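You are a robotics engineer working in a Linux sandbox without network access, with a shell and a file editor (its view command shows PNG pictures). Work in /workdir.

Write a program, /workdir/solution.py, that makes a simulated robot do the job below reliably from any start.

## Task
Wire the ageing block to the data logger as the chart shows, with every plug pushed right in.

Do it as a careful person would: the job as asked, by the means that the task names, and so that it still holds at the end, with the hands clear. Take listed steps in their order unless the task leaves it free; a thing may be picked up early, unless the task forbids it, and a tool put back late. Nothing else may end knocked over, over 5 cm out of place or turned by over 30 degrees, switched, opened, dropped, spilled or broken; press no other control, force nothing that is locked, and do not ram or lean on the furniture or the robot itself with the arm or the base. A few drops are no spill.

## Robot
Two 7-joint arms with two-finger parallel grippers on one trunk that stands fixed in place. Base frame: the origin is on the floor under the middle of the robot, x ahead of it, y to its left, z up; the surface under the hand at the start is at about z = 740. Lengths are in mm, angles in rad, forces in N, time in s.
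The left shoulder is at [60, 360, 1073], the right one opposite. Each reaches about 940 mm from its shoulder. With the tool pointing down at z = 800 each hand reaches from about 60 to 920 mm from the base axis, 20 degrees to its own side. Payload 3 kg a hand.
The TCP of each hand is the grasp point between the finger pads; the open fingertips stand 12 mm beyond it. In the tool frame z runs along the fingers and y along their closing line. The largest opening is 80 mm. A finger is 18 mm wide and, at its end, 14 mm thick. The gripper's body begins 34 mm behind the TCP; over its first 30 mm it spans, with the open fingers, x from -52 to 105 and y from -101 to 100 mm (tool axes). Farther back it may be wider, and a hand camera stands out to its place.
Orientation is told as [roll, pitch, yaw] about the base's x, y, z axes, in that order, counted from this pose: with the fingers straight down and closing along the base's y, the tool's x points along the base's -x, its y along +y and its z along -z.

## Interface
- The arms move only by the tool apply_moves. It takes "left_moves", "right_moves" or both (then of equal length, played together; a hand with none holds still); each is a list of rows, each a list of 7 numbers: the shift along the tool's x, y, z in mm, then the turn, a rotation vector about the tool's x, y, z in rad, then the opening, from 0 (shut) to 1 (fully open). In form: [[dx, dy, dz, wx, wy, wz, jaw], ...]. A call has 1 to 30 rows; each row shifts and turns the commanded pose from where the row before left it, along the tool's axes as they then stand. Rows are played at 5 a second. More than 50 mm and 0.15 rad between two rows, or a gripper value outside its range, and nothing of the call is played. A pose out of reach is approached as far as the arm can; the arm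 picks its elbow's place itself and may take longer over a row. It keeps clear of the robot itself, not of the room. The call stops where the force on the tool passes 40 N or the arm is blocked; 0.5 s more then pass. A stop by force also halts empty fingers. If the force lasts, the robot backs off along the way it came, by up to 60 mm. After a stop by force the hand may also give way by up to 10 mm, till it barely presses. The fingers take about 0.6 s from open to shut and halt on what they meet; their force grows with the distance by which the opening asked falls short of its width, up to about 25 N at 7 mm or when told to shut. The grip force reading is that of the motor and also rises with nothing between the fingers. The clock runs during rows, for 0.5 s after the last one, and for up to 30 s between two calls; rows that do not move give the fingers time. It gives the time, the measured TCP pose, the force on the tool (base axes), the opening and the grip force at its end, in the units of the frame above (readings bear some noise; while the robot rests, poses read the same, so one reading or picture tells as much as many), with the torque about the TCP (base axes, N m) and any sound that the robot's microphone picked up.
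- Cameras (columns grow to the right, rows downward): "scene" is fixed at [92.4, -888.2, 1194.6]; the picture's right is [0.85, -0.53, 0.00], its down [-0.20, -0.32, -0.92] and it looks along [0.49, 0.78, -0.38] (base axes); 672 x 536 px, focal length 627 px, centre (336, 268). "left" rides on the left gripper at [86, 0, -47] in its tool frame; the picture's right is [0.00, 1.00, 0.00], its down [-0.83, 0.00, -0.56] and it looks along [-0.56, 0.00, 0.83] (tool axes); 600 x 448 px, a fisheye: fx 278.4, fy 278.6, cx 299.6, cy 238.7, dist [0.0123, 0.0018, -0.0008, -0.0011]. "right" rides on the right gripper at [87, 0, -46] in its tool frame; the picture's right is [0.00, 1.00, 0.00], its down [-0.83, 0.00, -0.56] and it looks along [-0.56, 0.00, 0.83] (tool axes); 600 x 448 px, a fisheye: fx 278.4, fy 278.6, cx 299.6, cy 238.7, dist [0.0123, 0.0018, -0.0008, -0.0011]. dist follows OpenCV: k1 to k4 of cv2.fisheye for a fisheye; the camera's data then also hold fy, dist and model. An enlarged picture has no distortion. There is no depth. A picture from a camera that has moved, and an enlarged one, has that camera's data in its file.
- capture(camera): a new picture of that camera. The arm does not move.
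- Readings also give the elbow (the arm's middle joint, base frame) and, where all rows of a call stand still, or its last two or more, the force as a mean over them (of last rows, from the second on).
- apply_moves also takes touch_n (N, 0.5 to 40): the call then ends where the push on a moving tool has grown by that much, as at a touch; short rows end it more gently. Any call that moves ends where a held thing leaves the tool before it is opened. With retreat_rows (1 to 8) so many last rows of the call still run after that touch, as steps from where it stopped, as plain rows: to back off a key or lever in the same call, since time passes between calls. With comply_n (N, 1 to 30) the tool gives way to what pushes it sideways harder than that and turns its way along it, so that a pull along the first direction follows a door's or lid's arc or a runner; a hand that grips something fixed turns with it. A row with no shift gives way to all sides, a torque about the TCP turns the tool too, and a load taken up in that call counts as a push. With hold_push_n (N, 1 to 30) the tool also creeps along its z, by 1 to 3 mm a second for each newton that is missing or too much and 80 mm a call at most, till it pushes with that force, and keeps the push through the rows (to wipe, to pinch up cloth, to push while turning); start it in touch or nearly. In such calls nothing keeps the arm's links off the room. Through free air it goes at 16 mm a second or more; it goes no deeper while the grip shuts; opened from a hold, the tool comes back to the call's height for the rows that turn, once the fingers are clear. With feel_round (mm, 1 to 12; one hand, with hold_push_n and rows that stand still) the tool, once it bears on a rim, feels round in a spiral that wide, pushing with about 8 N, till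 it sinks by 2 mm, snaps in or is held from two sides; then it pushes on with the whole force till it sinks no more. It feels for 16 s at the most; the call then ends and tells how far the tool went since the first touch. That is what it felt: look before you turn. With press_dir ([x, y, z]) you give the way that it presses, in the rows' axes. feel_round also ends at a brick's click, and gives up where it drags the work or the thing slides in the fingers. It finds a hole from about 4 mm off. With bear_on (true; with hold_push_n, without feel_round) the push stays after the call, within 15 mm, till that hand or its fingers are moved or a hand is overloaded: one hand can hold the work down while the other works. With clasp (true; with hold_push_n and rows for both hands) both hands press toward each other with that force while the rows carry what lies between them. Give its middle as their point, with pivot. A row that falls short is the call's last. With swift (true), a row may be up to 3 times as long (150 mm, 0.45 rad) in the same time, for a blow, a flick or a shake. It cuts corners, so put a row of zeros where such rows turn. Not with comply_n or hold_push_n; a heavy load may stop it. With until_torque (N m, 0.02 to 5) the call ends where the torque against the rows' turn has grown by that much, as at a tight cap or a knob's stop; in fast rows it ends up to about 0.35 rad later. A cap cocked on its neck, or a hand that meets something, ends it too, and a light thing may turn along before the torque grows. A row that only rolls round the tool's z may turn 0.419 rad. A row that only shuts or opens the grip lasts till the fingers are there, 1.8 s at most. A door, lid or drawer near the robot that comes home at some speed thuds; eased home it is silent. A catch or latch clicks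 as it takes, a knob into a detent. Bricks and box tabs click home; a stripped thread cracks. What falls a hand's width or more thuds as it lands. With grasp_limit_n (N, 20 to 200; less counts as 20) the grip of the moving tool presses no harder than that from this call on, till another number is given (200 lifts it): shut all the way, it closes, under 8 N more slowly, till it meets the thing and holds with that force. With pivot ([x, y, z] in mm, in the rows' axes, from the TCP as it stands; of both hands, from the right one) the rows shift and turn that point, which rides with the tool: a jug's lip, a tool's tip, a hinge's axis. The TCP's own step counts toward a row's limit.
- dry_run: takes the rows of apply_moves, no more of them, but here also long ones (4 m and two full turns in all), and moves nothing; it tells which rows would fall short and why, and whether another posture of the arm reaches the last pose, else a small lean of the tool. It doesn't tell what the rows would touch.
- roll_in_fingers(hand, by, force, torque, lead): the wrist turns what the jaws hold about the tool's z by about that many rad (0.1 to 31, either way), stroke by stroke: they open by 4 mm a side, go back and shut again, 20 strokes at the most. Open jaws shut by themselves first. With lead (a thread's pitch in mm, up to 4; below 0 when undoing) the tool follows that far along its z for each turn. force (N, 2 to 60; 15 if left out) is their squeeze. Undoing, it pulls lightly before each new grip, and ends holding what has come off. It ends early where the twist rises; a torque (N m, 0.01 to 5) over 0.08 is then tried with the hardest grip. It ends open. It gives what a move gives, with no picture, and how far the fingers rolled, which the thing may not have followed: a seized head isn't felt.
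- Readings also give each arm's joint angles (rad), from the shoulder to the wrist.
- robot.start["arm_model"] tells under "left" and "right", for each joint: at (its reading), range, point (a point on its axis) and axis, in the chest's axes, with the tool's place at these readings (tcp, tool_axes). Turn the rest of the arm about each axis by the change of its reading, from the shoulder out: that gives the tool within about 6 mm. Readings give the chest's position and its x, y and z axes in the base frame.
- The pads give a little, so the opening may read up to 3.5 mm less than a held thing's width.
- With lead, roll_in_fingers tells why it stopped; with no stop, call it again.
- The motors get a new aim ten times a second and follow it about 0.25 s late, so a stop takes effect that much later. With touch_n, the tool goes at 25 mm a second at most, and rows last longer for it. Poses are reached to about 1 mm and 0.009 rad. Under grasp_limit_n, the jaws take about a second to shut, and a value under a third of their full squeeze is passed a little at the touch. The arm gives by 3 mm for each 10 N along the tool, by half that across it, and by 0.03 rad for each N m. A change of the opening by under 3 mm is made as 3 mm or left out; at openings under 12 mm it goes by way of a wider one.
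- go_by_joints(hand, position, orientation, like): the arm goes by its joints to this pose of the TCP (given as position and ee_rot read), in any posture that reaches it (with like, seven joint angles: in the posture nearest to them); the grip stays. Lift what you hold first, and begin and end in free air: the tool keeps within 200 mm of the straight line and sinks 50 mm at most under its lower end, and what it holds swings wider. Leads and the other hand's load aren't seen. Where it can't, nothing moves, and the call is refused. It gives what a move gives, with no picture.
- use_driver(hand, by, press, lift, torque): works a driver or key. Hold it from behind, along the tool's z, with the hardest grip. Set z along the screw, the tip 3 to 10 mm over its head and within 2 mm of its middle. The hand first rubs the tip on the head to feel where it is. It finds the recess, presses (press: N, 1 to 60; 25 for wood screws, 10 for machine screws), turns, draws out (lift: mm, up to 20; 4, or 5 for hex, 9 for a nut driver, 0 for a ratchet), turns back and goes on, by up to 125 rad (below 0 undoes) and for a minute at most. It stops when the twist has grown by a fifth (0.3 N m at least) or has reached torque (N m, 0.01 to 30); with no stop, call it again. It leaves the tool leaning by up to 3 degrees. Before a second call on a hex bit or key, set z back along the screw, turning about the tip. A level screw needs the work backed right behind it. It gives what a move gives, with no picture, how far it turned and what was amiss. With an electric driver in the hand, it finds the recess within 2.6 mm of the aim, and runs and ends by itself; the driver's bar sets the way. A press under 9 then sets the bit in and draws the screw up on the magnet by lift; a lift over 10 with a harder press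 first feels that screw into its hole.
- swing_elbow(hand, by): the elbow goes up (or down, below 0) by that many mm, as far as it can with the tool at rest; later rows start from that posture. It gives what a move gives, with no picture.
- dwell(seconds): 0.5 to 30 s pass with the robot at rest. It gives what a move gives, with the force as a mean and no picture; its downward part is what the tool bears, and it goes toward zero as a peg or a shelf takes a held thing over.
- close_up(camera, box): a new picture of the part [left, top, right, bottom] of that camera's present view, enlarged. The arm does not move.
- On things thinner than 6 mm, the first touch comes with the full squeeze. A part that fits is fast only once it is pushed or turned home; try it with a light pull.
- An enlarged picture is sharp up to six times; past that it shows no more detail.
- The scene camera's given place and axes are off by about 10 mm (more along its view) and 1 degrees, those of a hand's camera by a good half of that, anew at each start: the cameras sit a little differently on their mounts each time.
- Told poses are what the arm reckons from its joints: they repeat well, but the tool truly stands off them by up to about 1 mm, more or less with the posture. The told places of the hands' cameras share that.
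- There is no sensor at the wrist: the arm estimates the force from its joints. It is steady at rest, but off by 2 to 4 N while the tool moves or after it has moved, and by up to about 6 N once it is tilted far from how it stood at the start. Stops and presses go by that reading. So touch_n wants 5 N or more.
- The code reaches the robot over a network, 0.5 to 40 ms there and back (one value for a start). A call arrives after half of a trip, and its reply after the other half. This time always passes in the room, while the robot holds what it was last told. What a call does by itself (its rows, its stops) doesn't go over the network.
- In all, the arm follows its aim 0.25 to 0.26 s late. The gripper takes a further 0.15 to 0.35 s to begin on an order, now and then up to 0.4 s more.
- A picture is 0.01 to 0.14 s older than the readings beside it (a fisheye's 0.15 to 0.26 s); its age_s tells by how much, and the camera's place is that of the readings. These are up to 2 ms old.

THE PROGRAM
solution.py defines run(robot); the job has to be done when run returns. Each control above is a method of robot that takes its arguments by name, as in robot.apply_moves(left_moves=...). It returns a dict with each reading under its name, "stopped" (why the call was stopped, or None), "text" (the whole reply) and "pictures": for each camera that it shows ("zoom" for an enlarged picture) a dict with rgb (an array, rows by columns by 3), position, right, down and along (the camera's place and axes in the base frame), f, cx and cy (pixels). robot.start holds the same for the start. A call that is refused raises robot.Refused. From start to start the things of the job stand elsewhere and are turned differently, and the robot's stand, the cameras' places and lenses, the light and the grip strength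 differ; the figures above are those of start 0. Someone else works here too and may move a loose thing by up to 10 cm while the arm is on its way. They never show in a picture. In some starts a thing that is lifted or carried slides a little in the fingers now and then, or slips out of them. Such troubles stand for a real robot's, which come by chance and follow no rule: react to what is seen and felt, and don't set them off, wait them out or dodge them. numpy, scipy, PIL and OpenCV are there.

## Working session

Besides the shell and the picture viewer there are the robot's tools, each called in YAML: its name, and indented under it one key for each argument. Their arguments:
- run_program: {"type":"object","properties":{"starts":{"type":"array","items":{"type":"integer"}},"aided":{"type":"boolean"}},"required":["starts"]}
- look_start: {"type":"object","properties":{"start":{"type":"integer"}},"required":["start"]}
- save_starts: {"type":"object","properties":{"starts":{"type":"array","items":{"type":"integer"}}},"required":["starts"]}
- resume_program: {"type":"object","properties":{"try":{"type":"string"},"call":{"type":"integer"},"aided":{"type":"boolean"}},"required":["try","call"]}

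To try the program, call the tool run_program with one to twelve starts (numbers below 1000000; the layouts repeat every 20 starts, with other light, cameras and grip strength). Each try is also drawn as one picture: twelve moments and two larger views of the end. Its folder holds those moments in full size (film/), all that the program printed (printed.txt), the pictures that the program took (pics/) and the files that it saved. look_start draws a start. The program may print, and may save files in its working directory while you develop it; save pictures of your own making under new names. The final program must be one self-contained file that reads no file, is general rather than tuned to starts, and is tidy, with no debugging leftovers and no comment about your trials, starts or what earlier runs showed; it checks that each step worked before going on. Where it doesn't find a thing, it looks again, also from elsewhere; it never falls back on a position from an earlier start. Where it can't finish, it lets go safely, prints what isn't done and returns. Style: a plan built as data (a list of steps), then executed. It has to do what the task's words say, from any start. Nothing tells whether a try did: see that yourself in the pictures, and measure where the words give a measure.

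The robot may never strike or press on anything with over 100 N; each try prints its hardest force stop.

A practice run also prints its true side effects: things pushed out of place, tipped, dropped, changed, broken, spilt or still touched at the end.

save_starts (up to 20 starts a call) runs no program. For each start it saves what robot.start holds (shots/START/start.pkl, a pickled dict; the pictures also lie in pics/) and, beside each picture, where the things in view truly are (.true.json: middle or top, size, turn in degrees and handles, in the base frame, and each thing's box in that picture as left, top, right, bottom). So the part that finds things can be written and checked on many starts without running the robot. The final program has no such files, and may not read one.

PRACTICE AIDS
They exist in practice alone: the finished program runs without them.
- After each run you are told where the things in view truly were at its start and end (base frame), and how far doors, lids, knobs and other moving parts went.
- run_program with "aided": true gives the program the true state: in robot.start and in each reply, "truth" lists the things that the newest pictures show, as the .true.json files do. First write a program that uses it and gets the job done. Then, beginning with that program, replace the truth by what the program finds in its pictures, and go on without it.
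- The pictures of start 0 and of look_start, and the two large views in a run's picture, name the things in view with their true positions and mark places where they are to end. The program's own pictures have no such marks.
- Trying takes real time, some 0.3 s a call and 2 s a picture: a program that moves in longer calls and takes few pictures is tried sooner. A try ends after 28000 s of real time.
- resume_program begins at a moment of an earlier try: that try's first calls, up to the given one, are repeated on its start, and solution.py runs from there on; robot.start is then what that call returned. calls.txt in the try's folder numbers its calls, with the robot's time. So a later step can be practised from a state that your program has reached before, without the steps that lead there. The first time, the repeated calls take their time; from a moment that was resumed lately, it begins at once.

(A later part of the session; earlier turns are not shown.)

```bash
cd /workdir && cat src/a_base.py src/b_boxes.py src/i_plan.py
```

```text
"""Wire the ageing block to the data logger as the wiring chart shows.

Lengths are in mm and angles in degrees unless a name says otherwise.  A heading
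is a direction on the table: 0 is straight ahead of the robot, 90 to its left.
"""
from collections import deque
from dataclasses import dataclass, replace
from itertools import islice, product

import cv2
import numpy as np
from scipy.optimize import least_squares
from scipy.spatial.transform import Rotation

TABLE = 740.0
UP = np.array([0.0, 0.0, 1.0])

# Each lead's colour as a share of the table top's red, green and blue.
COLOURS = {"red": (0.98, 0.31, 0.28), "yellow": (1.52, 1.18, 0.32), "green": (0.29, 0.68, 0.41),
           "blue": (0.34, 0.64, 1.13), "black": (0.26, 0.25, 0.26)}

BOX_WIDTH, BOX_DEPTH, BOX_HEIGHT = 210.0, 120.0, 100.0
SOCKET_HEIGHT, SOCKET_PITCH = 45.0, 40.0

PLUG_LENGTH, PLUG_WIDTH, PLUG_HEIGHT = 34.0, 22.0, 13.0
PIN_LENGTH, RELIEF_LENGTH = 15.0, 7.0

PAD_THICKNESS = 8.45
PAD_TIP_EDGE = np.array([8.5, 0.0, 11.5])  # the pads' edge that the camera sees, tool frame


class Trouble(Exception):
    """A step did not work; the message says what was seen or felt."""


# ---------------------------------------------------------------- geometry

def ahead(heading):
    return np.array([np.cos(np.radians(heading)), np.sin(np.radians(heading)), 0.0])


def leftward(heading):
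    return ahead(heading + 90.0)


def bearing(vector):
    return float(np.degrees(np.arctan2(vector[1], vector[0])))


def wrap(angle):
    return (angle + 180.0) % 360.0 - 180.0


def at_height(point, height):
    """The point that lies `height` above the table, over `point`."""
    return np.array([point[0], point[1], TABLE + height])


def body_axes(heading, pitch=0.0):
    """Columns: forward, left and up of a thing whose nose is raised by `pitch`."""
    angles = np.stack(np.broadcast_arrays(heading, -np.asarray(pitch)), axis=-1)
    return Rotation.from_euler("ZY", angles, degrees=True).as_matrix()


def tool_axes(yaw=0.0, lean=0.0, roll=0.0):
    """Fingers down, tipped toward `yaw` by `lean` and to its left by `roll`; the camera trails behind them."""
    return Rotation.from_euler("ZXY", [yaw, roll, -lean], degrees=True).as_matrix() @ np.diag([-1.0, 1.0, -1.0])


@dataclass
class Solid:
    """A cuboid: its centre, its axes as columns and its half sizes along them."""
    centre: np.ndarray
    axes: np.ndarray
    half: np.ndarray

    @classmethod
    def spanning(cls, origin, axes, low, high):
        low, high = np.array(low, float), np.array(high, float)
        return cls(origin + axes @ (low + high) / 2, axes, (high - low) / 2)

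    def corners(self, margin=0.0):
        return self.centre + np.array(list(product((-1, 1), repeat=3))) * (self.half + margin) @ self.axes.T


def least_gap(ours, theirs):
    """The smallest gap between two sets of cuboids; negative where they overlap."""
    (centre_a, axes_a, half_a), (centre_b, axes_b, half_b) = (
        [np.array([getattr(solid, part) for solid in solids]) for part in ("centre", "axes", "half")]
        for solids in zip(*product(ours, theirs)))
    rows_a, rows_b = axes_a.transpose(0, 2, 1), axes_b.transpose(0, 2, 1)
    crossed = np.cross(rows_a[:, :, None], rows_b[:, None]).reshape(-1, 9, 3)
    lines = np.concatenate([rows_a, rows_b, crossed], axis=1)
    apart = (np.abs(lines @ (centre_a - centre_b)[..., None]) - np.abs(lines @ axes_a) @ half_a[..., None]
             - np.abs(lines @ axes_b) @ half_b[..., None])[..., 0]
    length = np.linalg.norm(lines, axis=-1)
    return float(np.where(length > 1e-3, apart / np.maximum(length, 1e-3), -np.inf).max(axis=1).min())


# ---------------------------------------------------------------- pictures

class View:
    """A picture with its camera.

    `tool` is the hand's position and axes at the time.  `mount` tells how the camera differs
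    from its told data: a shift, a turn and a change of focal length.
    """

    def __init__(self, picture, tool=None, mount=np.zeros(7)):
        self.picture, self.tool = picture, tool
        self.rgb = picture["rgb"]
        told = np.array([picture[name] for name in ("right", "down", "along")], float)
        self.position = np.array(picture["position"], float) + mount[:3] @ told
        self.axes = Rotation.from_rotvec(mount[3:6]).as_matrix() @ told
        self.axes[:2] *= 1.0 + mount[6]
        self.focal = np.array([picture["f"], picture.get("fy", picture["f"])])
        self.centre = np.array([picture["cx"], picture["cy"]]) - 0.5
        self.bend = [*picture["dist"][::-1], 1.0] if picture.get("model") == "fisheye" else None

    def remounted(self, mount):
        return View(self.picture, self.tool, mount)

    def project(self, points):
        local = (np.asarray(points, float) - self.position) @ self.axes.T
        if self.bend is None:
            gain = 1.0 / np.maximum(local[..., 2], 1e-3)
        else:
            radius = np.hypot(local[..., 0], local[..., 1]) + 1e-9
            angle = np.arctan2(radius, local[..., 2])
            gain = angle * np.polyval(self.bend, angle ** 2) / radius
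        return self.centre + self.focal * local[..., :2] * gain[..., None]

    def shows(self, points):
        """Which points fall inside the picture."""
        pixels = self.project(points)
        inside = ((pixels > 1) & (pixels < np.array(self.rgb.shape[1::-1]) - 2)).all(-1)
        return inside & (np.linalg.norm((pixels - self.centre) / self.focal, axis=-1) < 1.03
                         if self.bend else True)

    def sample(self, points, image=None):
        """The picture, or an image made from it, at a two-dimensional array of points."""
        image = self.rgb if image is None else image
        return cv2.remap(image.astype(np.float32), self.project(points).astype(np.float32), None, cv2.INTER_LINEAR)

    def covered(self, solids):
        """An image that is 1 where the cuboids stand."""
        image, shares = np.zeros(self.rgb.shape[:2], np.uint8), np.linspace(0, 1, 7)[:, None, None, None]
        for solid in solids:
            corners = solid.corners(2.0)
            points = shares * corners[:, None] + (1 - shares) * corners
            if ((points - self.position) @ self.axes[2]).min() > 0:
                cv2.fillConvexPoly(image, cv2.convexHull(np.int32(self.project(points).reshape(-1, 2))), 1)
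        return image

    def miss(self, point, pixel):
        """How far, in mm across the line of sight, `point` is from where it was seen."""
        distance = np.linalg.norm(np.asarray(point) - self.position, axis=-1)
        return (self.project(point) - pixel) / self.focal * distance[..., None]


def grid(middle, across, down, width, height, scale):
    """The points of a flat rectangle, `scale` of them to the mm, as rows by columns."""
    columns, rows = (
        (np.arange(count) - (count - 1) / 2) / scale
        for count in (round(width * scale), round(height * scale)))
    return middle + columns[None, :, None] * across + rows[:, None, None] * down


def grey(image):
    return image.mean(axis=-1, dtype=np.float32)


def best_match(image, template):
    """(score, offset): where `template` fits best, in pixels from the image's middle."""
    checks = np.indices(image.shape).sum(axis=0) % 2  # keeps blank areas from scoring by chance
    scores = cv2.matchTemplate(image + checks.astype(np.float32), template, cv2.TM_CCOEFF_NORMED)
    _, score, _, (column, row) = cv2.minMaxLoc(scores)
    if not (0 < row < scores.shape[0] - 1 and 0 < column < scores.shape[1] - 1):
        return 0.0, np.zeros(2)
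    peak = [index + vertex(*line) for index, line in (
        (column, scores[row, column - 1:column + 2]), (row, scores[row - 1:row + 2, column]))]
    return score, peak - (np.array(scores.shape[::-1]) - 1) / 2


def vertex(before, peak, after):
    """Where a parabola through three samples peaks, counted from the middle one."""
    return 0.5 * (before - after) / np.minimum(before - 2 * peak + after, -1e-9)


def spot(view, point, across, down, template, scale, reach):
    """(score, point): where a flat pattern is, on its plane and within `reach` of `point`."""
    width, height = np.array(template.shape[::-1]) / scale + 2 * reach
    image = grey(view.sample(grid(point, across, down, width, height, scale)))
    score, (right, below) = best_match(image, template)
    return score, point + (right * across + below * down) / scale


def sweep(view, pattern, scale, planes, margins):
    """(score, point, heading): the plane, of (point, heading, down) ones, that shows `pattern` best."""
    best = (0.0, None, 0.0)
    for point, heading, down in planes:
        score, seen = spot(view, point, -leftward(heading), down, pattern, scale, np.array(margins))
        if score > best[0]:
            best = (score, seen, heading)
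    return best


def shrunk(image, factor):
    return cv2.resize(image.astype(np.float32), None, fx=factor, fy=factor, interpolation=cv2.INTER_AREA)


# ---------------------------------------------------------------- the two boxes

FACE_SCALE = 3.0    # pixels to the mm in patterns of a box's face
SWEEP_SCALE = 0.7   # the same while searching for a box
LABEL_RISE = 25.0   # from a socket up to the middle of its label
FACE_RISE = 12.0    # and to the middle of the strip that holds both


def socket_pattern(shades):
    """One pitch of a socket row; `shades` are the greys of face, plate and holes."""
    points = grid(np.zeros(2), np.array([1, 0]), np.array([0, 1]), SOCKET_PITCH, 28, 4 * FACE_SCALE)
    side, rise = np.abs(points[..., 0]), np.abs(points[..., 1])
    face, plate, hole = shades
    image = np.select([np.hypot(side - 5.5, rise) < 2.8, (side < 16) & (rise < 11)], [hole, plate], face)
    return cv2.GaussianBlur(shrunk(image, 0.25), (0, 0), 0.4 * FACE_SCALE)


@dataclass
class Box:
    """The ageing block or the logger; `middle` is its third socket, `heading` points into it."""
    name: str
    sockets: str
    shades: tuple
    clutter: float = 0.0            # height of the things on its lid
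    middle: np.ndarray = None
    heading: float = 0.0
    face: np.ndarray = None         # how its sockets and labels look

    def socket(self, label):
        return self.middle + (2 - self.sockets.index(label)) * SOCKET_PITCH * leftward(self.heading)

    def seat(self, label, colour=None, gap=0.0):
        """A plug on a socket's axis, its body `gap` from the face."""
        return Plug(colour, self.socket(label) - (PLUG_LENGTH / 2 + gap) * ahead(self.heading), self.heading)

    @property
    def centre(self):
        return self.middle + BOX_DEPTH / 2 * ahead(self.heading)

    def placed(self, x, y, heading, height=TABLE + SOCKET_HEIGHT):
        return replace(self, middle=np.array([x, y, height]), heading=heading)

    def stroke(self, hand, side, left, length):
        """(start, end) of the shut fingers' stroke against a wall's top.

        The stroke goes `side` degrees to the left of the box's heading and passes `left` of its centre.
        """
        way = self.heading + side
        if side % 180:      # edgewise, as the gap between the boxes is narrow
            back, angles = BOX_WIDTH / 2 + 11.5, (self.heading - 90 * hand.side, 0.0, 10.0 * hand.side)
        else:
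            back, angles = BOX_DEPTH / 2 + 18, (self.heading, 12.0, 0.0)
        start = Pose(at_height(self.centre + left * leftward(way) - back * ahead(way), 86 if side == 180 else 94), *angles)
        return start, start.shifted((length + 9) * ahead(way) + 0.2 * length * (side == 0) * UP)

    def pushed(self, side, left, length):
        """Where a short stroke leaves it."""
        turn = -length * left / (left ** 2 + (135.0 if side % 180 else 90.0) ** 2)
        centre, heading = self.centre + (length + turn * left) * ahead(self.heading + side), self.heading + np.degrees(turn)
        return self.placed(*(centre - BOX_DEPTH / 2 * ahead(heading))[:2], heading)

    def solids(self):
        """The casing, and the things on its lid, which stand back from its edges."""
        foot, axes, side = at_height(self.middle, 0), body_axes(self.heading), BOX_WIDTH / 2
        return [Solid.spanning(foot, axes, (0, -side, 0), (BOX_DEPTH, side, BOX_HEIGHT)),
                Solid.spanning(foot, axes, (30, 8 - side, 0), (BOX_DEPTH - 10, side - 8, BOX_HEIGHT + self.clutter))]

    def learn_face(self, view):
        self.face = grey(view.sample(grid(self.middle + FACE_RISE * UP, -leftward(self.heading), -UP,
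                                          5 * SOCKET_PITCH, 52, FACE_SCALE)))

    def label_pattern(self, label):
        cell = np.hsplit(self.face, 5)[self.sockets.index(label)]
        margin = round(5 * FACE_SCALE)
        return cell[:round(26 * FACE_SCALE), margin:-margin]

    def marks(self):
        """(socket, rise, pattern) for everything on the face that can be spotted."""
        plate = socket_pattern(self.shades)
        for label in self.sockets:
            yield label, 0.0, plate
            if self.face is not None:
                yield label, LABEL_RISE, self.label_pattern(label)


def sightings(box, view, reach):
    """(socket, rise, pixel) for each plate and label that the picture shows clearly."""
    found = []
    for label, rise, pattern in box.marks():
        point = box.socket(label) + rise * UP
        if view.shows(point):
            score, seen = spot(view, point, -leftward(box.heading), -UP, pattern, FACE_SCALE, reach)
            if score > 0.8:
                found.append((label, rise, view.project(seen)))
    return found


def mark_misses(box, view, seen):
    points = np.array([box.socket(label) + rise * UP for label, rise, _ in seen])
    return view.miss(points, np.array([pixel for *_, pixel in seen]))


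def refine_box(box, view, reaches=(9.0, 4.0), least=4):
    """The box as this picture shows it, near where it is thought to be; None if it isn't there."""
    for reach in reaches:
        seen = sightings(box, view, reach)
        if len(seen) < least:
            return None
        guess = np.array([*box.middle[:2], box.heading, TABLE + SOCKET_HEIGHT])

        def misses(values):
            return np.r_[mark_misses(box.placed(*values), view, seen).ravel(),
                         (values - guess) * [0.02, 0.02, 0.12, 0.1]]

        box = box.placed(*least_squares(misses, guess, loss="soft_l1", f_scale=0.3).x)
    agree = np.linalg.norm(mark_misses(box, view, seen), axis=1) < 0.8
    labels = sum(agrees and rise > 0 for agrees, (_, rise, _) in zip(agree, seen))  # plates all look alike
    return box if agree.sum() >= max(least, 0.7 * len(seen)) and (box.face is None or labels >= 3) else None


def search_box(box, view):
    """The box, wherever on the bench this picture shows it; None if it doesn't."""
    pattern, rise = (np.tile(socket_pattern(box.shades), 5), 0.0) if box.face is None else (box.face, FACE_RISE)
    pattern = shrunk(pattern, SWEEP_SCALE / FACE_SCALE)
    point, heading = at_height((660, 0), SOCKET_HEIGHT + rise), 0.0
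    for depths, turns, breadth in ((range(-240, 241, 12), range(-36, 37, 6), 350),
                                   (range(-16, 17, 4), range(-6, 7, 2), 15)):
        planes = [(point + [depth, 0, 0], heading + turn, -UP) for depth, turn in product(depths, turns)]
        _, point, heading = sweep(view, pattern, SWEEP_SCALE, planes, (breadth, 12))
        if point is None:
            return None
    return refine_box(box.placed(*point[:2], heading, point[2] - rise), view, least=5 if box.face is None else 4)


# ---------------------------------------------------------------- the hand cameras

def pad_corners(view, opening):
    """(point, pixel) for the outer tip corner of each finger pad; None if they don't stand out."""
    position, axes = view.tool
    scale, found = 4.0, []
    for side in (-1, 1):
        pattern = np.ones((16 * 4, 9 * 4), np.float32)
        pattern[4 * 4:, :5 * 4] = 0
        corner = position + axes @ (PAD_TIP_EDGE + [0, side * (opening / 2 + PAD_THICKNESS), 0])
        outward, down = side * axes[:, 1], -axes[:, 2]
        to_middle = 4 * down - 0.5 * outward
        score, seen = spot(view, corner + to_middle, outward, down,
                           cv2.GaussianBlur(pattern, (0, 0), 1.5), scale, 32)
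        shown = grey(view.sample(grid(seen, outward, down, 9, 16, scale)))
        if score < 0.8 or np.median(shown[pattern == 0]) > 0.6 * np.median(shown[pattern == 1]):
            return None
        found.append((corner, view.project(seen - to_middle)))
    return found


def fit_mount(pad_view, pads, face_views, boxes):
    """(mount, boxes, error): the camera's seat that explains both the pads and the socket rows.

    `face_views` holds (view, sightings of each box).
    """
    def unpack(values):
        places = values[7:].reshape(-1, 3)
        return values[:7], [box.placed(*place) for box, place in zip(boxes, places)]

    def misses(values):
        mount, placed = unpack(values)
        parts = [3.0 * pad_view.remounted(mount).miss(*map(np.array, zip(*pads))).ravel(),
                 mount * np.repeat([0.01, 10.0, 5.0], [3, 3, 1])]
        for view, seen in face_views:
            parts += [mark_misses(box, view.remounted(mount), marks).ravel()
                      for box, marks in zip(placed, seen) if marks]
        return np.concatenate(parts)

    guess = np.concatenate([np.zeros(7), *[[*box.middle[:2], box.heading] for box in boxes]])
    result = least_squares(misses, guess, x_scale="jac")
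    return *unpack(result.x), float(np.sqrt(np.mean(result.fun ** 2)))




# ---------------------------------------------------------------- the plan

SURVEY = [("calibrate", "left"), ("calibrate", "right"), ("study_chart",), ("survey_leads",)]
CHECKS = [("restore_logger",), ("inspect",)]
REMEDIES = [("recover",), ("recover",), ("withdraw",)]
ROUNDS, TRIES = 4, 3
PATIENCE = 3000.0       # seconds after which no further plug is begun


def wiring_steps(bench):
    """The leads nearest the boxes go first, each to the nearer box first.

    A lead that lies crosswise goes first to the box behind its plugs, or its bend would swing off the table.
    """
    def order(connection):
        colour, socket = connection
        plug, *_ = bench.lying.get(colour) or [Plug(colour, bench.forecourt + [0, 999, 0], 0.0)]
        way = bench.seat(socket).centre - plug.centre
        return (abs(plug.centre[1] - bench.forecourt[1]), colour,
                way @ ahead(plug.heading) if abs(plug.heading) > 50 else np.linalg.norm(way))

    return [("connect", *connection) for connection in sorted(bench.unfinished(), key=order)]


def works(bench, step):
    name, *arguments = step
    try:
        getattr(bench, name)(*arguments)
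        return True
    except (Trouble, bench.refusal) as trouble:
        print(f"{' '.join(step)}: {trouble}")
        return False


def attempt(bench, step):
    """Carry out one step, tidying up after each failure; tells whether it worked."""
    for _ in range(TRIES):
        if works(bench, step):
            return True
        for remedy in REMEDIES:
            if works(bench, remedy):
                break
    return False


def wire(bench):
    """Go through the plan till every plug is seen to be in; returns what is left undone."""
    for step in SURVEY:
        if not attempt(bench, step):
            return [f"nothing is wired, as the step '{' '.join(step)}' failed"]
    for _ in range(ROUNDS):
        for step in wiring_steps(bench):
            if bench.clock < PATIENCE:
                attempt(bench, step)
        undone = [f"the step '{step[0]}' failed" for step in CHECKS if not attempt(bench, step)]
        undone += [f"the {colour} plug is not right in socket {socket}" for colour, socket in bench.unfinished()]
        if not undone or bench.clock > PATIENCE:
            break
    return undone


def run(robot):
    bench = Wirer(robot)
    undone = wire(bench)
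    if not attempt(bench, ("withdraw",)):
        undone.append("the hands are not clear")
    print("not done: " + "; ".join(undone) if undone else "done: every plug snapped in and is seen in its socket")
```

```bash
cd /workdir && cat src/e_hand.py src/f_bench.py
```

```text
# ---------------------------------------------------------------- the hands

FULL_OPENING = 80.0
ARM_SPAN = 700.0        # shoulder to wrist, a little short of stretched
WRIST_BACK = 207.0      # from the TCP
WRIST_MIDDLE, WRIST_TURN = 43.0, 142.0
ROW_TURN = 8.0
GIVE = 0.33             # mm for each newton
FELL_SHORT = "it fell short"
BEARING_DEPTH = 15.0    # the commanded pose lies this far beyond a hand that bears on something
HOME_JOINTS = [-2.25, 1.37, 2.08, 2.7, -1.03, 1.6, 0.5]     # rad; from here the arm gets all over the bench

# The gripper as cuboids in the tool frame: palm, front box, camera and wrist.
HAND_PARTS = [((-21, -103, -118), (21, 103, -37)), ((-53, -18, -88), (-21, 18, -42)),
              ((21, -18, -90), (113, 18, -52)), ((-55, -55, -330), (55, 55, -118))]


@dataclass
class Pose:
    position: np.ndarray
    yaw: float = 0.0
    lean: float = 0.0
    roll: float = 0.0

    @property
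    def angles(self):
        return np.array([self.yaw, self.lean, self.roll])

    @property
    def axes(self):
        return tool_axes(*self.angles)

    def shifted(self, shift):
        return replace(self, position=self.position + shift)

    def backed(self, distance):
        return self.shifted(-distance * self.axes[:, 2])

    def at(self, height):
        return replace(self, position=at_height(self.position, height))

    def steps_to(self, goal, stride, turn=ROW_TURN):
        """Evenly spaced poses up to `goal`, itself included."""
        way, turns = goal.position - self.position, goal.angles - self.angles
        count = int(np.ceil(max(np.linalg.norm(way) / stride, np.abs(turns).sum() / turn, 1e-6)))
        return [Pose(self.position + way * part, *self.angles + turns * part) for part in np.arange(1, count + 1) / count]

    def solids(self, opening):
        """The room that the gripper takes up at this pose."""
        tips, knuckles = opening / 2 + 14, opening / 2 + 27
        parts = HAND_PARTS + [((-9, -tips, -5), (9, tips, 12)), ((-11, -knuckles, -37), (11, knuckles, -14))]
        axes = self.axes
        return [Solid.spanning(self.position, axes, low, high) for low, high in parts]


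class Hand:
    """One arm with its gripper and camera."""

    def __init__(self, robot, name):
        self.robot, self.name = robot, name
        self.side = 1.0 if name == "left" else -1.0
        self.shoulder = np.array([60.0, 360.0 * self.side, 1073.0])
        self.mount = np.zeros(7)
        self.shade = None       # the table's colour to this camera
        self.opening = FULL_OPENING
        self.reply = robot.start
        self.aim = self.tool
        self.yaw = 0.0
        camera, (position, axes) = View(robot.start["pictures"][name]), self.tool
        self.tool_from_camera = camera.axes @ (position - camera.position), camera.axes @ axes

    def reading(self, name):
        return np.array(self.reply[f"{self.name}_{name}"], float)

    @property
    def tool(self):
        turn = Rotation.from_euler("xyz", self.reading("ee_rot")).as_matrix()
        return self.reading("position"), turn @ tool_axes()

    @property
    def width(self):
        return float(self.reading("gripper_width"))

    @property
    def pose(self):
        position, axes = self.aim
        yaw, roll, dip = Rotation.from_matrix(axes @ tool_axes()).as_euler("ZXY", degrees=True)
        return Pose(position, self.yaw + wrap(yaw - self.yaw), -dip, roll)

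    @property
    def home(self):
        return Pose(at_height((370, 470 * self.side), 280))

    def fitted(self, pose):
        """The pose with the yaw that the wrist can take; None if it is out of the arm's reach."""
        along = pose.axes[:, 2]
        way = pose.position - WRIST_BACK * along - self.shoulder
        span = np.hypot(way @ along, np.linalg.norm(np.cross(way, along)) - 88)
        middle = bearing(way) - WRIST_MIDDLE * self.side
        turn = wrap(pose.yaw - middle)
        return replace(pose, yaw=middle + turn) if 215 < span < ARM_SPAN and abs(turn) < WRIST_TURN else None

    def solids(self, pose, opening):
        """The room that the gripper and the forearm take up at a pose."""
        wrist = pose.position - WRIST_BACK * pose.axes[:, 2]
        return pose.solids(opening) + [Solid.spanning(wrist, body_axes(bearing(self.shoulder - wrist), 10),
                                                      (0, -75, -60), (350, 75, 70))]

    def rows(self, poses):
        (position, axes), rows = self.aim, []
        for pose in poses:
            turn = Rotation.from_matrix(axes.T @ pose.axes).as_rotvec()
            rows.append([*map(float, [*axes.T @ (pose.position - position), *turn]), self.opening / FULL_OPENING])
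            position, axes = pose.position, pose.axes
        return {f"{self.name}_moves": rows}

    def path(self, stations, *strides):
        legs = zip([self.pose, *stations], stations)
        return [pose for here, there in legs for pose in here.steps_to(there, *strides)]

    def manages(self, stations):
        """Whether the arm could go through the poses from where it is."""
        return "every row is in reach" in self.robot.dry_run(**self.rows(self.path(stations, 1000, 80)))["text"]

    def feel(self, *stations, stride=40.0, opening=None, settle=0, **options):
        """Go through the poses; returns why the arm stopped early, or None."""
        if opening is not None:
            self.opening = float(opening)
        poses = self.path(stations, stride) + [stations[-1]] * settle
        for first in range(0, len(poses), 30):
            batch = poses[first:first + 30]
            self.reply = self.robot.apply_moves(**self.rows(batch), **options)
            position, axes = self.tool
            self.yaw = min(batch[::-1], key=lambda pose: np.linalg.norm(pose.position - position)
                           + 100 * np.linalg.norm(pose.axes - axes)).yaw
            lag, twist = batch[-1].position - position, Rotation.from_matrix(axes.T @ batch[-1].axes).as_rotvec()
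            if self.reply["stopped"] or np.linalg.norm(lag) > 15 or np.linalg.norm(twist) > 0.1:
                self.aim = position, axes
                return self.reply["stopped"] or FELL_SHORT
            self.aim = position + lag / 2, axes @ Rotation.from_rotvec(twist / 2).as_matrix()
        return None

    def move(self, *stations, **options):
        stopped = self.feel(*stations, **options)
        if stopped:
            raise Trouble(f"the {self.name} arm stopped: {stopped}")

    def change_posture(self, joints, pose):
        """Go by the joints to a pose, in the posture nearest to `joints`."""
        turn = Rotation.from_matrix(pose.axes @ tool_axes()).as_euler("xyz")
        try:
            self.reply = self.robot.go_by_joints(hand=self.name, position=pose.position.tolist(),
                                                 orientation=turn.tolist(), like=list(joints))
            self.aim, self.yaw = self.tool, pose.yaw
        except self.robot.Refused as refusal:
            print(f"the {self.name} arm keeps its posture: {refusal}")

    def unwind(self):
        """At home: take up the usual posture again."""
        if np.abs(self.reading("joint angles") - HOME_JOINTS).max() > 1.0:
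            self.change_posture(HOME_JOINTS, self.home)

    def unlock(self):
        """Bend the elbow again if it has gone straight; rows cannot do that."""
        joints, inward = self.reading("joint angles"), ahead(bearing(self.shoulder - self.tool[0]))
        if joints[3] < 0.55:
            self.change_posture([*joints[:3].tolist(), 1.0, *joints[4:].tolist()],
                                replace(self.pose, position=self.tool[0] + 35 * inward + 15 * UP))

    def feel_for_hole(self, way):
        """Press lightly along `way` and feel round till what is held sinks in."""
        self.reply = self.robot.apply_moves(**self.rows([self.pose] * 2), hold_push_n=10, feel_round=12,
                                            press_dir=(way @ self.aim[1]).tolist())
        self.aim = self.tool

    def bear_down(self, force):
        """Press on what the fingers touch, and keep pressing while the other hand works."""
        self.reply = self.robot.apply_moves(**self.rows([self.pose] * 8), hold_push_n=force, bear_on=True,
                                            press_dir=(-UP @ self.aim[1]).tolist())
        position, axes = self.tool
        self.aim = position - BEARING_DEPTH * UP, axes

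    def eased(self, way):
        """The commanded pose at which the hand no longer pushes or pulls along `way`."""
        return self.pose.shifted(GIVE * (self.reading("force") @ way) * way)

    def heard(self, sound):
        return sound in self.reply.get("heard", "")

    def set_opening(self, opening):
        self.move(self.pose, opening=opening, settle=4)

    def fingers(self):
        position, axes = self.tool
        return [Solid(position + axes @ [0, side * (self.width / 2 + 14), -14], axes, np.array([11, 15, 26]))
                for side in (-1, 1)]

    def look(self, box=None):
        """A picture from the hand's camera, or an enlarged one of the part `box` of it."""
        if box is None:
            picture = self.robot.capture(camera=self.name)["pictures"][self.name]
        else:
            picture = self.robot.close_up(camera=self.name, box=box)["pictures"]["zoom"]
        camera = View(picture)
        offset, turn = self.tool_from_camera
        return View(picture, (camera.position + offset @ camera.axes, camera.axes.T @ turn), self.mount)


# ---------------------------------------------------------------- the bench

SAFE_HEIGHT = 165.0     # the fingers pass over both boxes

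# (x, y on the hand's own side, lean) from which a camera may see its dark pads against the light table.
PAD_PLACES = [(480, 310, -35), (440, 380, -35), (520, 260, -42), (460, 480, -25), (540, 420, -35), (420, 240, -40)]


class Bench:
    """What is known about the bench, and the skills that work on it."""

    def __init__(self, robot):
        self.hands = {name: Hand(robot, name) for name in ("left", "right")}
        self.block = Box("ageing block", "ABCDE", (160, 105, 30), clutter=21.0)
        self.logger = Box("data logger", "12345", (60, 160, 25))
        self.chart = None
        self.wiring = {}        # colour: (cell, channel)
        self.plugged = {}       # socket: colour
        self.lying = {}         # colour: its loose plugs, where they were last seen
        self.pad_places = deque(PAD_PLACES)
        self.refusal = robot.Refused

    @property
    def boxes(self):
        return self.block, self.logger

    @property
    def clock(self):
        return max(hand.reply["time_s"] for hand in self.hands.values())

    def box_of(self, socket):
        return self.block if socket in self.block.sockets else self.logger

    def seat(self, socket, colour=None, gap=0.0):
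        return self.box_of(socket).seat(socket, colour, gap)

    def remember(self, box):
        box = box.placed(*box.middle[:2], box.heading)
        if box.name == self.block.name:
            self.block = box
        else:
            self.logger = box

    # ------------------------------------------------------------ getting about

    def obstacles(self):
        solids = [solid for thing in (*self.boxes, self.chart)
                  if thing is not None and thing.middle is not None for solid in thing.solids()]
        return solids + [self.seat(socket, colour).solid() for socket, colour in self.plugged.items()]

    def clearance(self, poses, opening):
        obstacles = self.obstacles()
        return min(least_gap(pose.solids(opening), obstacles) for pose in poses) if obstacles else np.inf

    def route(self, hand, goal):
        """The stations to `goal`: straight if that is clear, else over the top of everything."""
        here = hand.pose
        raised = [pose.at(max(pose.position[2] - TABLE, SAFE_HEIGHT)) for pose in (here, goal)]
        drawn_back = [pose.shifted([-100, 0, 0]) for pose in raised]
        routes = [[goal], [*raised, goal], [raised[0], *drawn_back, raised[1], goal]]
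        enough = min(15.0, self.clearance([here, goal], FULL_OPENING) - 0.5)
        margins = (self.clearance(hand.path(route, 20), FULL_OPENING) for route in routes)
        return next((route for route, margin in zip(routes, margins) if margin >= enough), routes[-1])

    def other(self, hand):
        return self.hands["right" if hand.name == "left" else "left"]

    def park(self, hand):
        if np.linalg.norm(hand.pose.position - hand.home.position) > 20:
            if hand.feel(*self.route(hand, hand.home)) == FELL_SHORT:
                hand.feel(hand.pose.at(260))
                hand.change_posture(HOME_JOINTS, hand.home)
            if np.linalg.norm(hand.pose.position - hand.home.position) > 20:
                raise Trouble(f"the {hand.name} arm did not get home: {hand.reply['stopped'] or FELL_SHORT}")
            hand.unwind()

    def travel(self, hand, goal, **options):
        self.park(self.other(hand))
        hand.move(*self.route(hand, goal), **options)

    def manages(self, hand, first, *rest):
        """Whether a hand could travel to a pose and go on through others."""
        self.park(self.other(hand))
        return hand.manages([*self.route(hand, first), *rest])

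    def look_from(self, hand, pose, box=None, **options):
        self.travel(hand, pose, settle=2, **options)
        return hand.look(box)

    def facing(self, box):
        """A pose from which the camera sees a box's whole face, clear of the fingers."""
        return Pose(at_height(box.middle - 115 * ahead(box.heading), 150), box.heading, 28)

    # ------------------------------------------------------------ the survey

    def find_boxes(self, hand, boxes):
        for x, y, height in ((420, 0, 210), (380, 80, 250), (380, -120, 250), (500, 0, 270), (500, -200, 220)):
            view = self.look_from(hand, Pose(at_height((x, y), height), 0, 32))
            found = [search_box(box, view) for box in boxes]
            if None not in found:
                for box in found:
                    self.remember(box)
                return view
        raise Trouble(f"the {' or the '.join(box.name for box in boxes)} was not found")

    def find_pads(self, hand):
        for _ in range(len(self.pad_places)):
            x, y, lean = self.pad_places[0]
            self.pad_places.rotate(-1)
            view = self.look_from(hand, Pose(at_height((x, y * hand.side), 260), 0, lean), opening=FULL_OPENING)
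            pads = pad_corners(view, hand.width)
            if pads:
                mount, _, _ = fit_mount(view, pads, [], [])
                if np.linalg.norm(mount[:3]) < 45 and np.linalg.norm(mount[3:6]) < np.radians(3):
                    hand.mount = mount
                    return view, pads
        raise Trouble(f"the {hand.name} camera does not show the finger pads")

    def calibrate(self, name):
        """Work out how a hand's camera sits, from its own pads and from both socket rows."""
        hand = self.hands[name]
        pad_view, pads = self.find_pads(hand)
        hand.shade = table_shade(pad_view)
        views = [self.find_boxes(hand, self.boxes)]
        between = (self.block.middle + self.logger.middle) / 2
        poses = [Pose(at_height(between - [50, 0, 0], 190), -25 * hand.side, 8), *map(self.facing, self.boxes)]
        views += [self.look_from(hand, pose) for pose in poses]
        boxes = [replace(box, face=None) for box in self.boxes]
        for reach in (12.0, 4.0):
            views = [view.remounted(hand.mount) for view in views]
            seen = [(view, [sightings(box, view, reach) for box in boxes]) for view in views]
            hand.mount, boxes, error = fit_mount(pad_view, pads, seen, boxes)
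        if error > 0.8:
            raise Trouble(f"the {name} camera's pictures disagree by {error:.1f} mm")
        for box, view in zip(boxes, views[-2:]):
            view = view.remounted(hand.mount)
            box = refine_box(box, view, least=5)
            if box is None:
                raise Trouble("a socket row was not where it had just been seen")
            box.learn_face(view)
            self.remember(box)

    def study_chart(self):
        hand = self.hands["right"]
        near = (self.block.centre + self.logger.centre) / 2 + [220, 0, 0]
        for back, side, height in ((470, 0, 310), (520, -80, 290), (420, 80, 340)):
            stand = at_height((max(near[0] - back, 400), near[1] + side), height)
            view = self.look_from(hand, Pose(stand, 0, 55), box=[130, 100, 470, 354])
            self.chart = find_chart(view, near)
            self.wiring = self.chart and read_chart(self.chart, view, self.boxes)
            if self.wiring:
                print("chart:", ", ".join(f"{cell}-{colour}-{channel}" for colour, (cell, channel) in self.wiring.items()))
                return
        raise Trouble("the chart could not be read")

    def note_boxes(self, view, wanted):
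        """Bring the boxes' places up to date from a picture; returns the wanted one as seen, or None."""
        found = refine_box(wanted, view) or search_box(wanted, view)
        if found:
            self.remember(found)
        return found

    def relocate(self, hand, box):
        if not self.note_boxes(self.look_from(hand, self.facing(box)), box):
            self.find_boxes(hand, [box])

    def overhead(self, hand, point, height):
        """A pose from which the hand's camera looks down on a point from `height`; None if there is none."""
        for back in (0.2, 0.45, 0.7, 1.0):
            pose = Pose(np.zeros(3), 0.0, np.degrees(np.arctan(back)) - 26)
            pose = pose.shifted(at_height(point, height) - [back * height, 0, 0] - pose.axes @ [87, 0, -46])
            if hand.fitted(pose) and self.clearance([pose], FULL_OPENING) > 20 and self.manages(hand, pose):
                return pose
        return None

    def hand_for(self, point):
        return self.hands["left" if point[1] > 0 else "right"]

    def map_round(self, point):
        """A map of the table round a point; None if no camera gets there."""
        hand = self.hand_for(point)
        pose = self.overhead(hand, point, 300.0)
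        if pose is None:
            return None
        view = self.look_from(hand, pose, opening=FULL_OPENING)
        return TableMap(view, hand.shade, self.obstacles() + hand.fingers(), 380)

    @property
    def forecourt(self):
        """The middle of the free table in front of the boxes."""
        return (self.block.middle + self.logger.middle) / 2 - [130, 0, 0]

    def lookouts(self):
        """Points to look down on, which between them cover the table."""
        return [self.forecourt + [forward, left, 0] for forward, left in (
            (100, 370), (100, -370), (0, 0), (300, 330), (300, -330), (-40, 200), (-40, -200), (100, 560), (100, -560))]

    def survey_leads(self):
        for point in self.lookouts():
            table = self.map_round(point)
            for colour in self.wiring if table else ():
                plugs = table.plugs(colour)
                if len(plugs) > len(self.lying.get(colour, ())):
                    self.lying[colour] = plugs
            if self.lying.keys() == self.wiring.keys():
                return

    def find_plugs(self, colour):
        """(map, plugs): a lead's loose plugs, seen from close above; there may be none."""
        points = [plug.centre for plug in self.lying.get(colour, ())] + self.lookouts()
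        for _ in range(len(points) + 6):
            table = self.map_round(points.pop(0)) if points else None
            plugs = table.plugs(colour) if table else []
            near = [plug for plug in plugs if np.linalg.norm((plug.centre - table.view.position)[:2]) < 260]
            if near:
                self.lying[colour] = plugs
                return table, near
            points[:0] = [plug.centre for plug in plugs[:1]]
        return None, []
```

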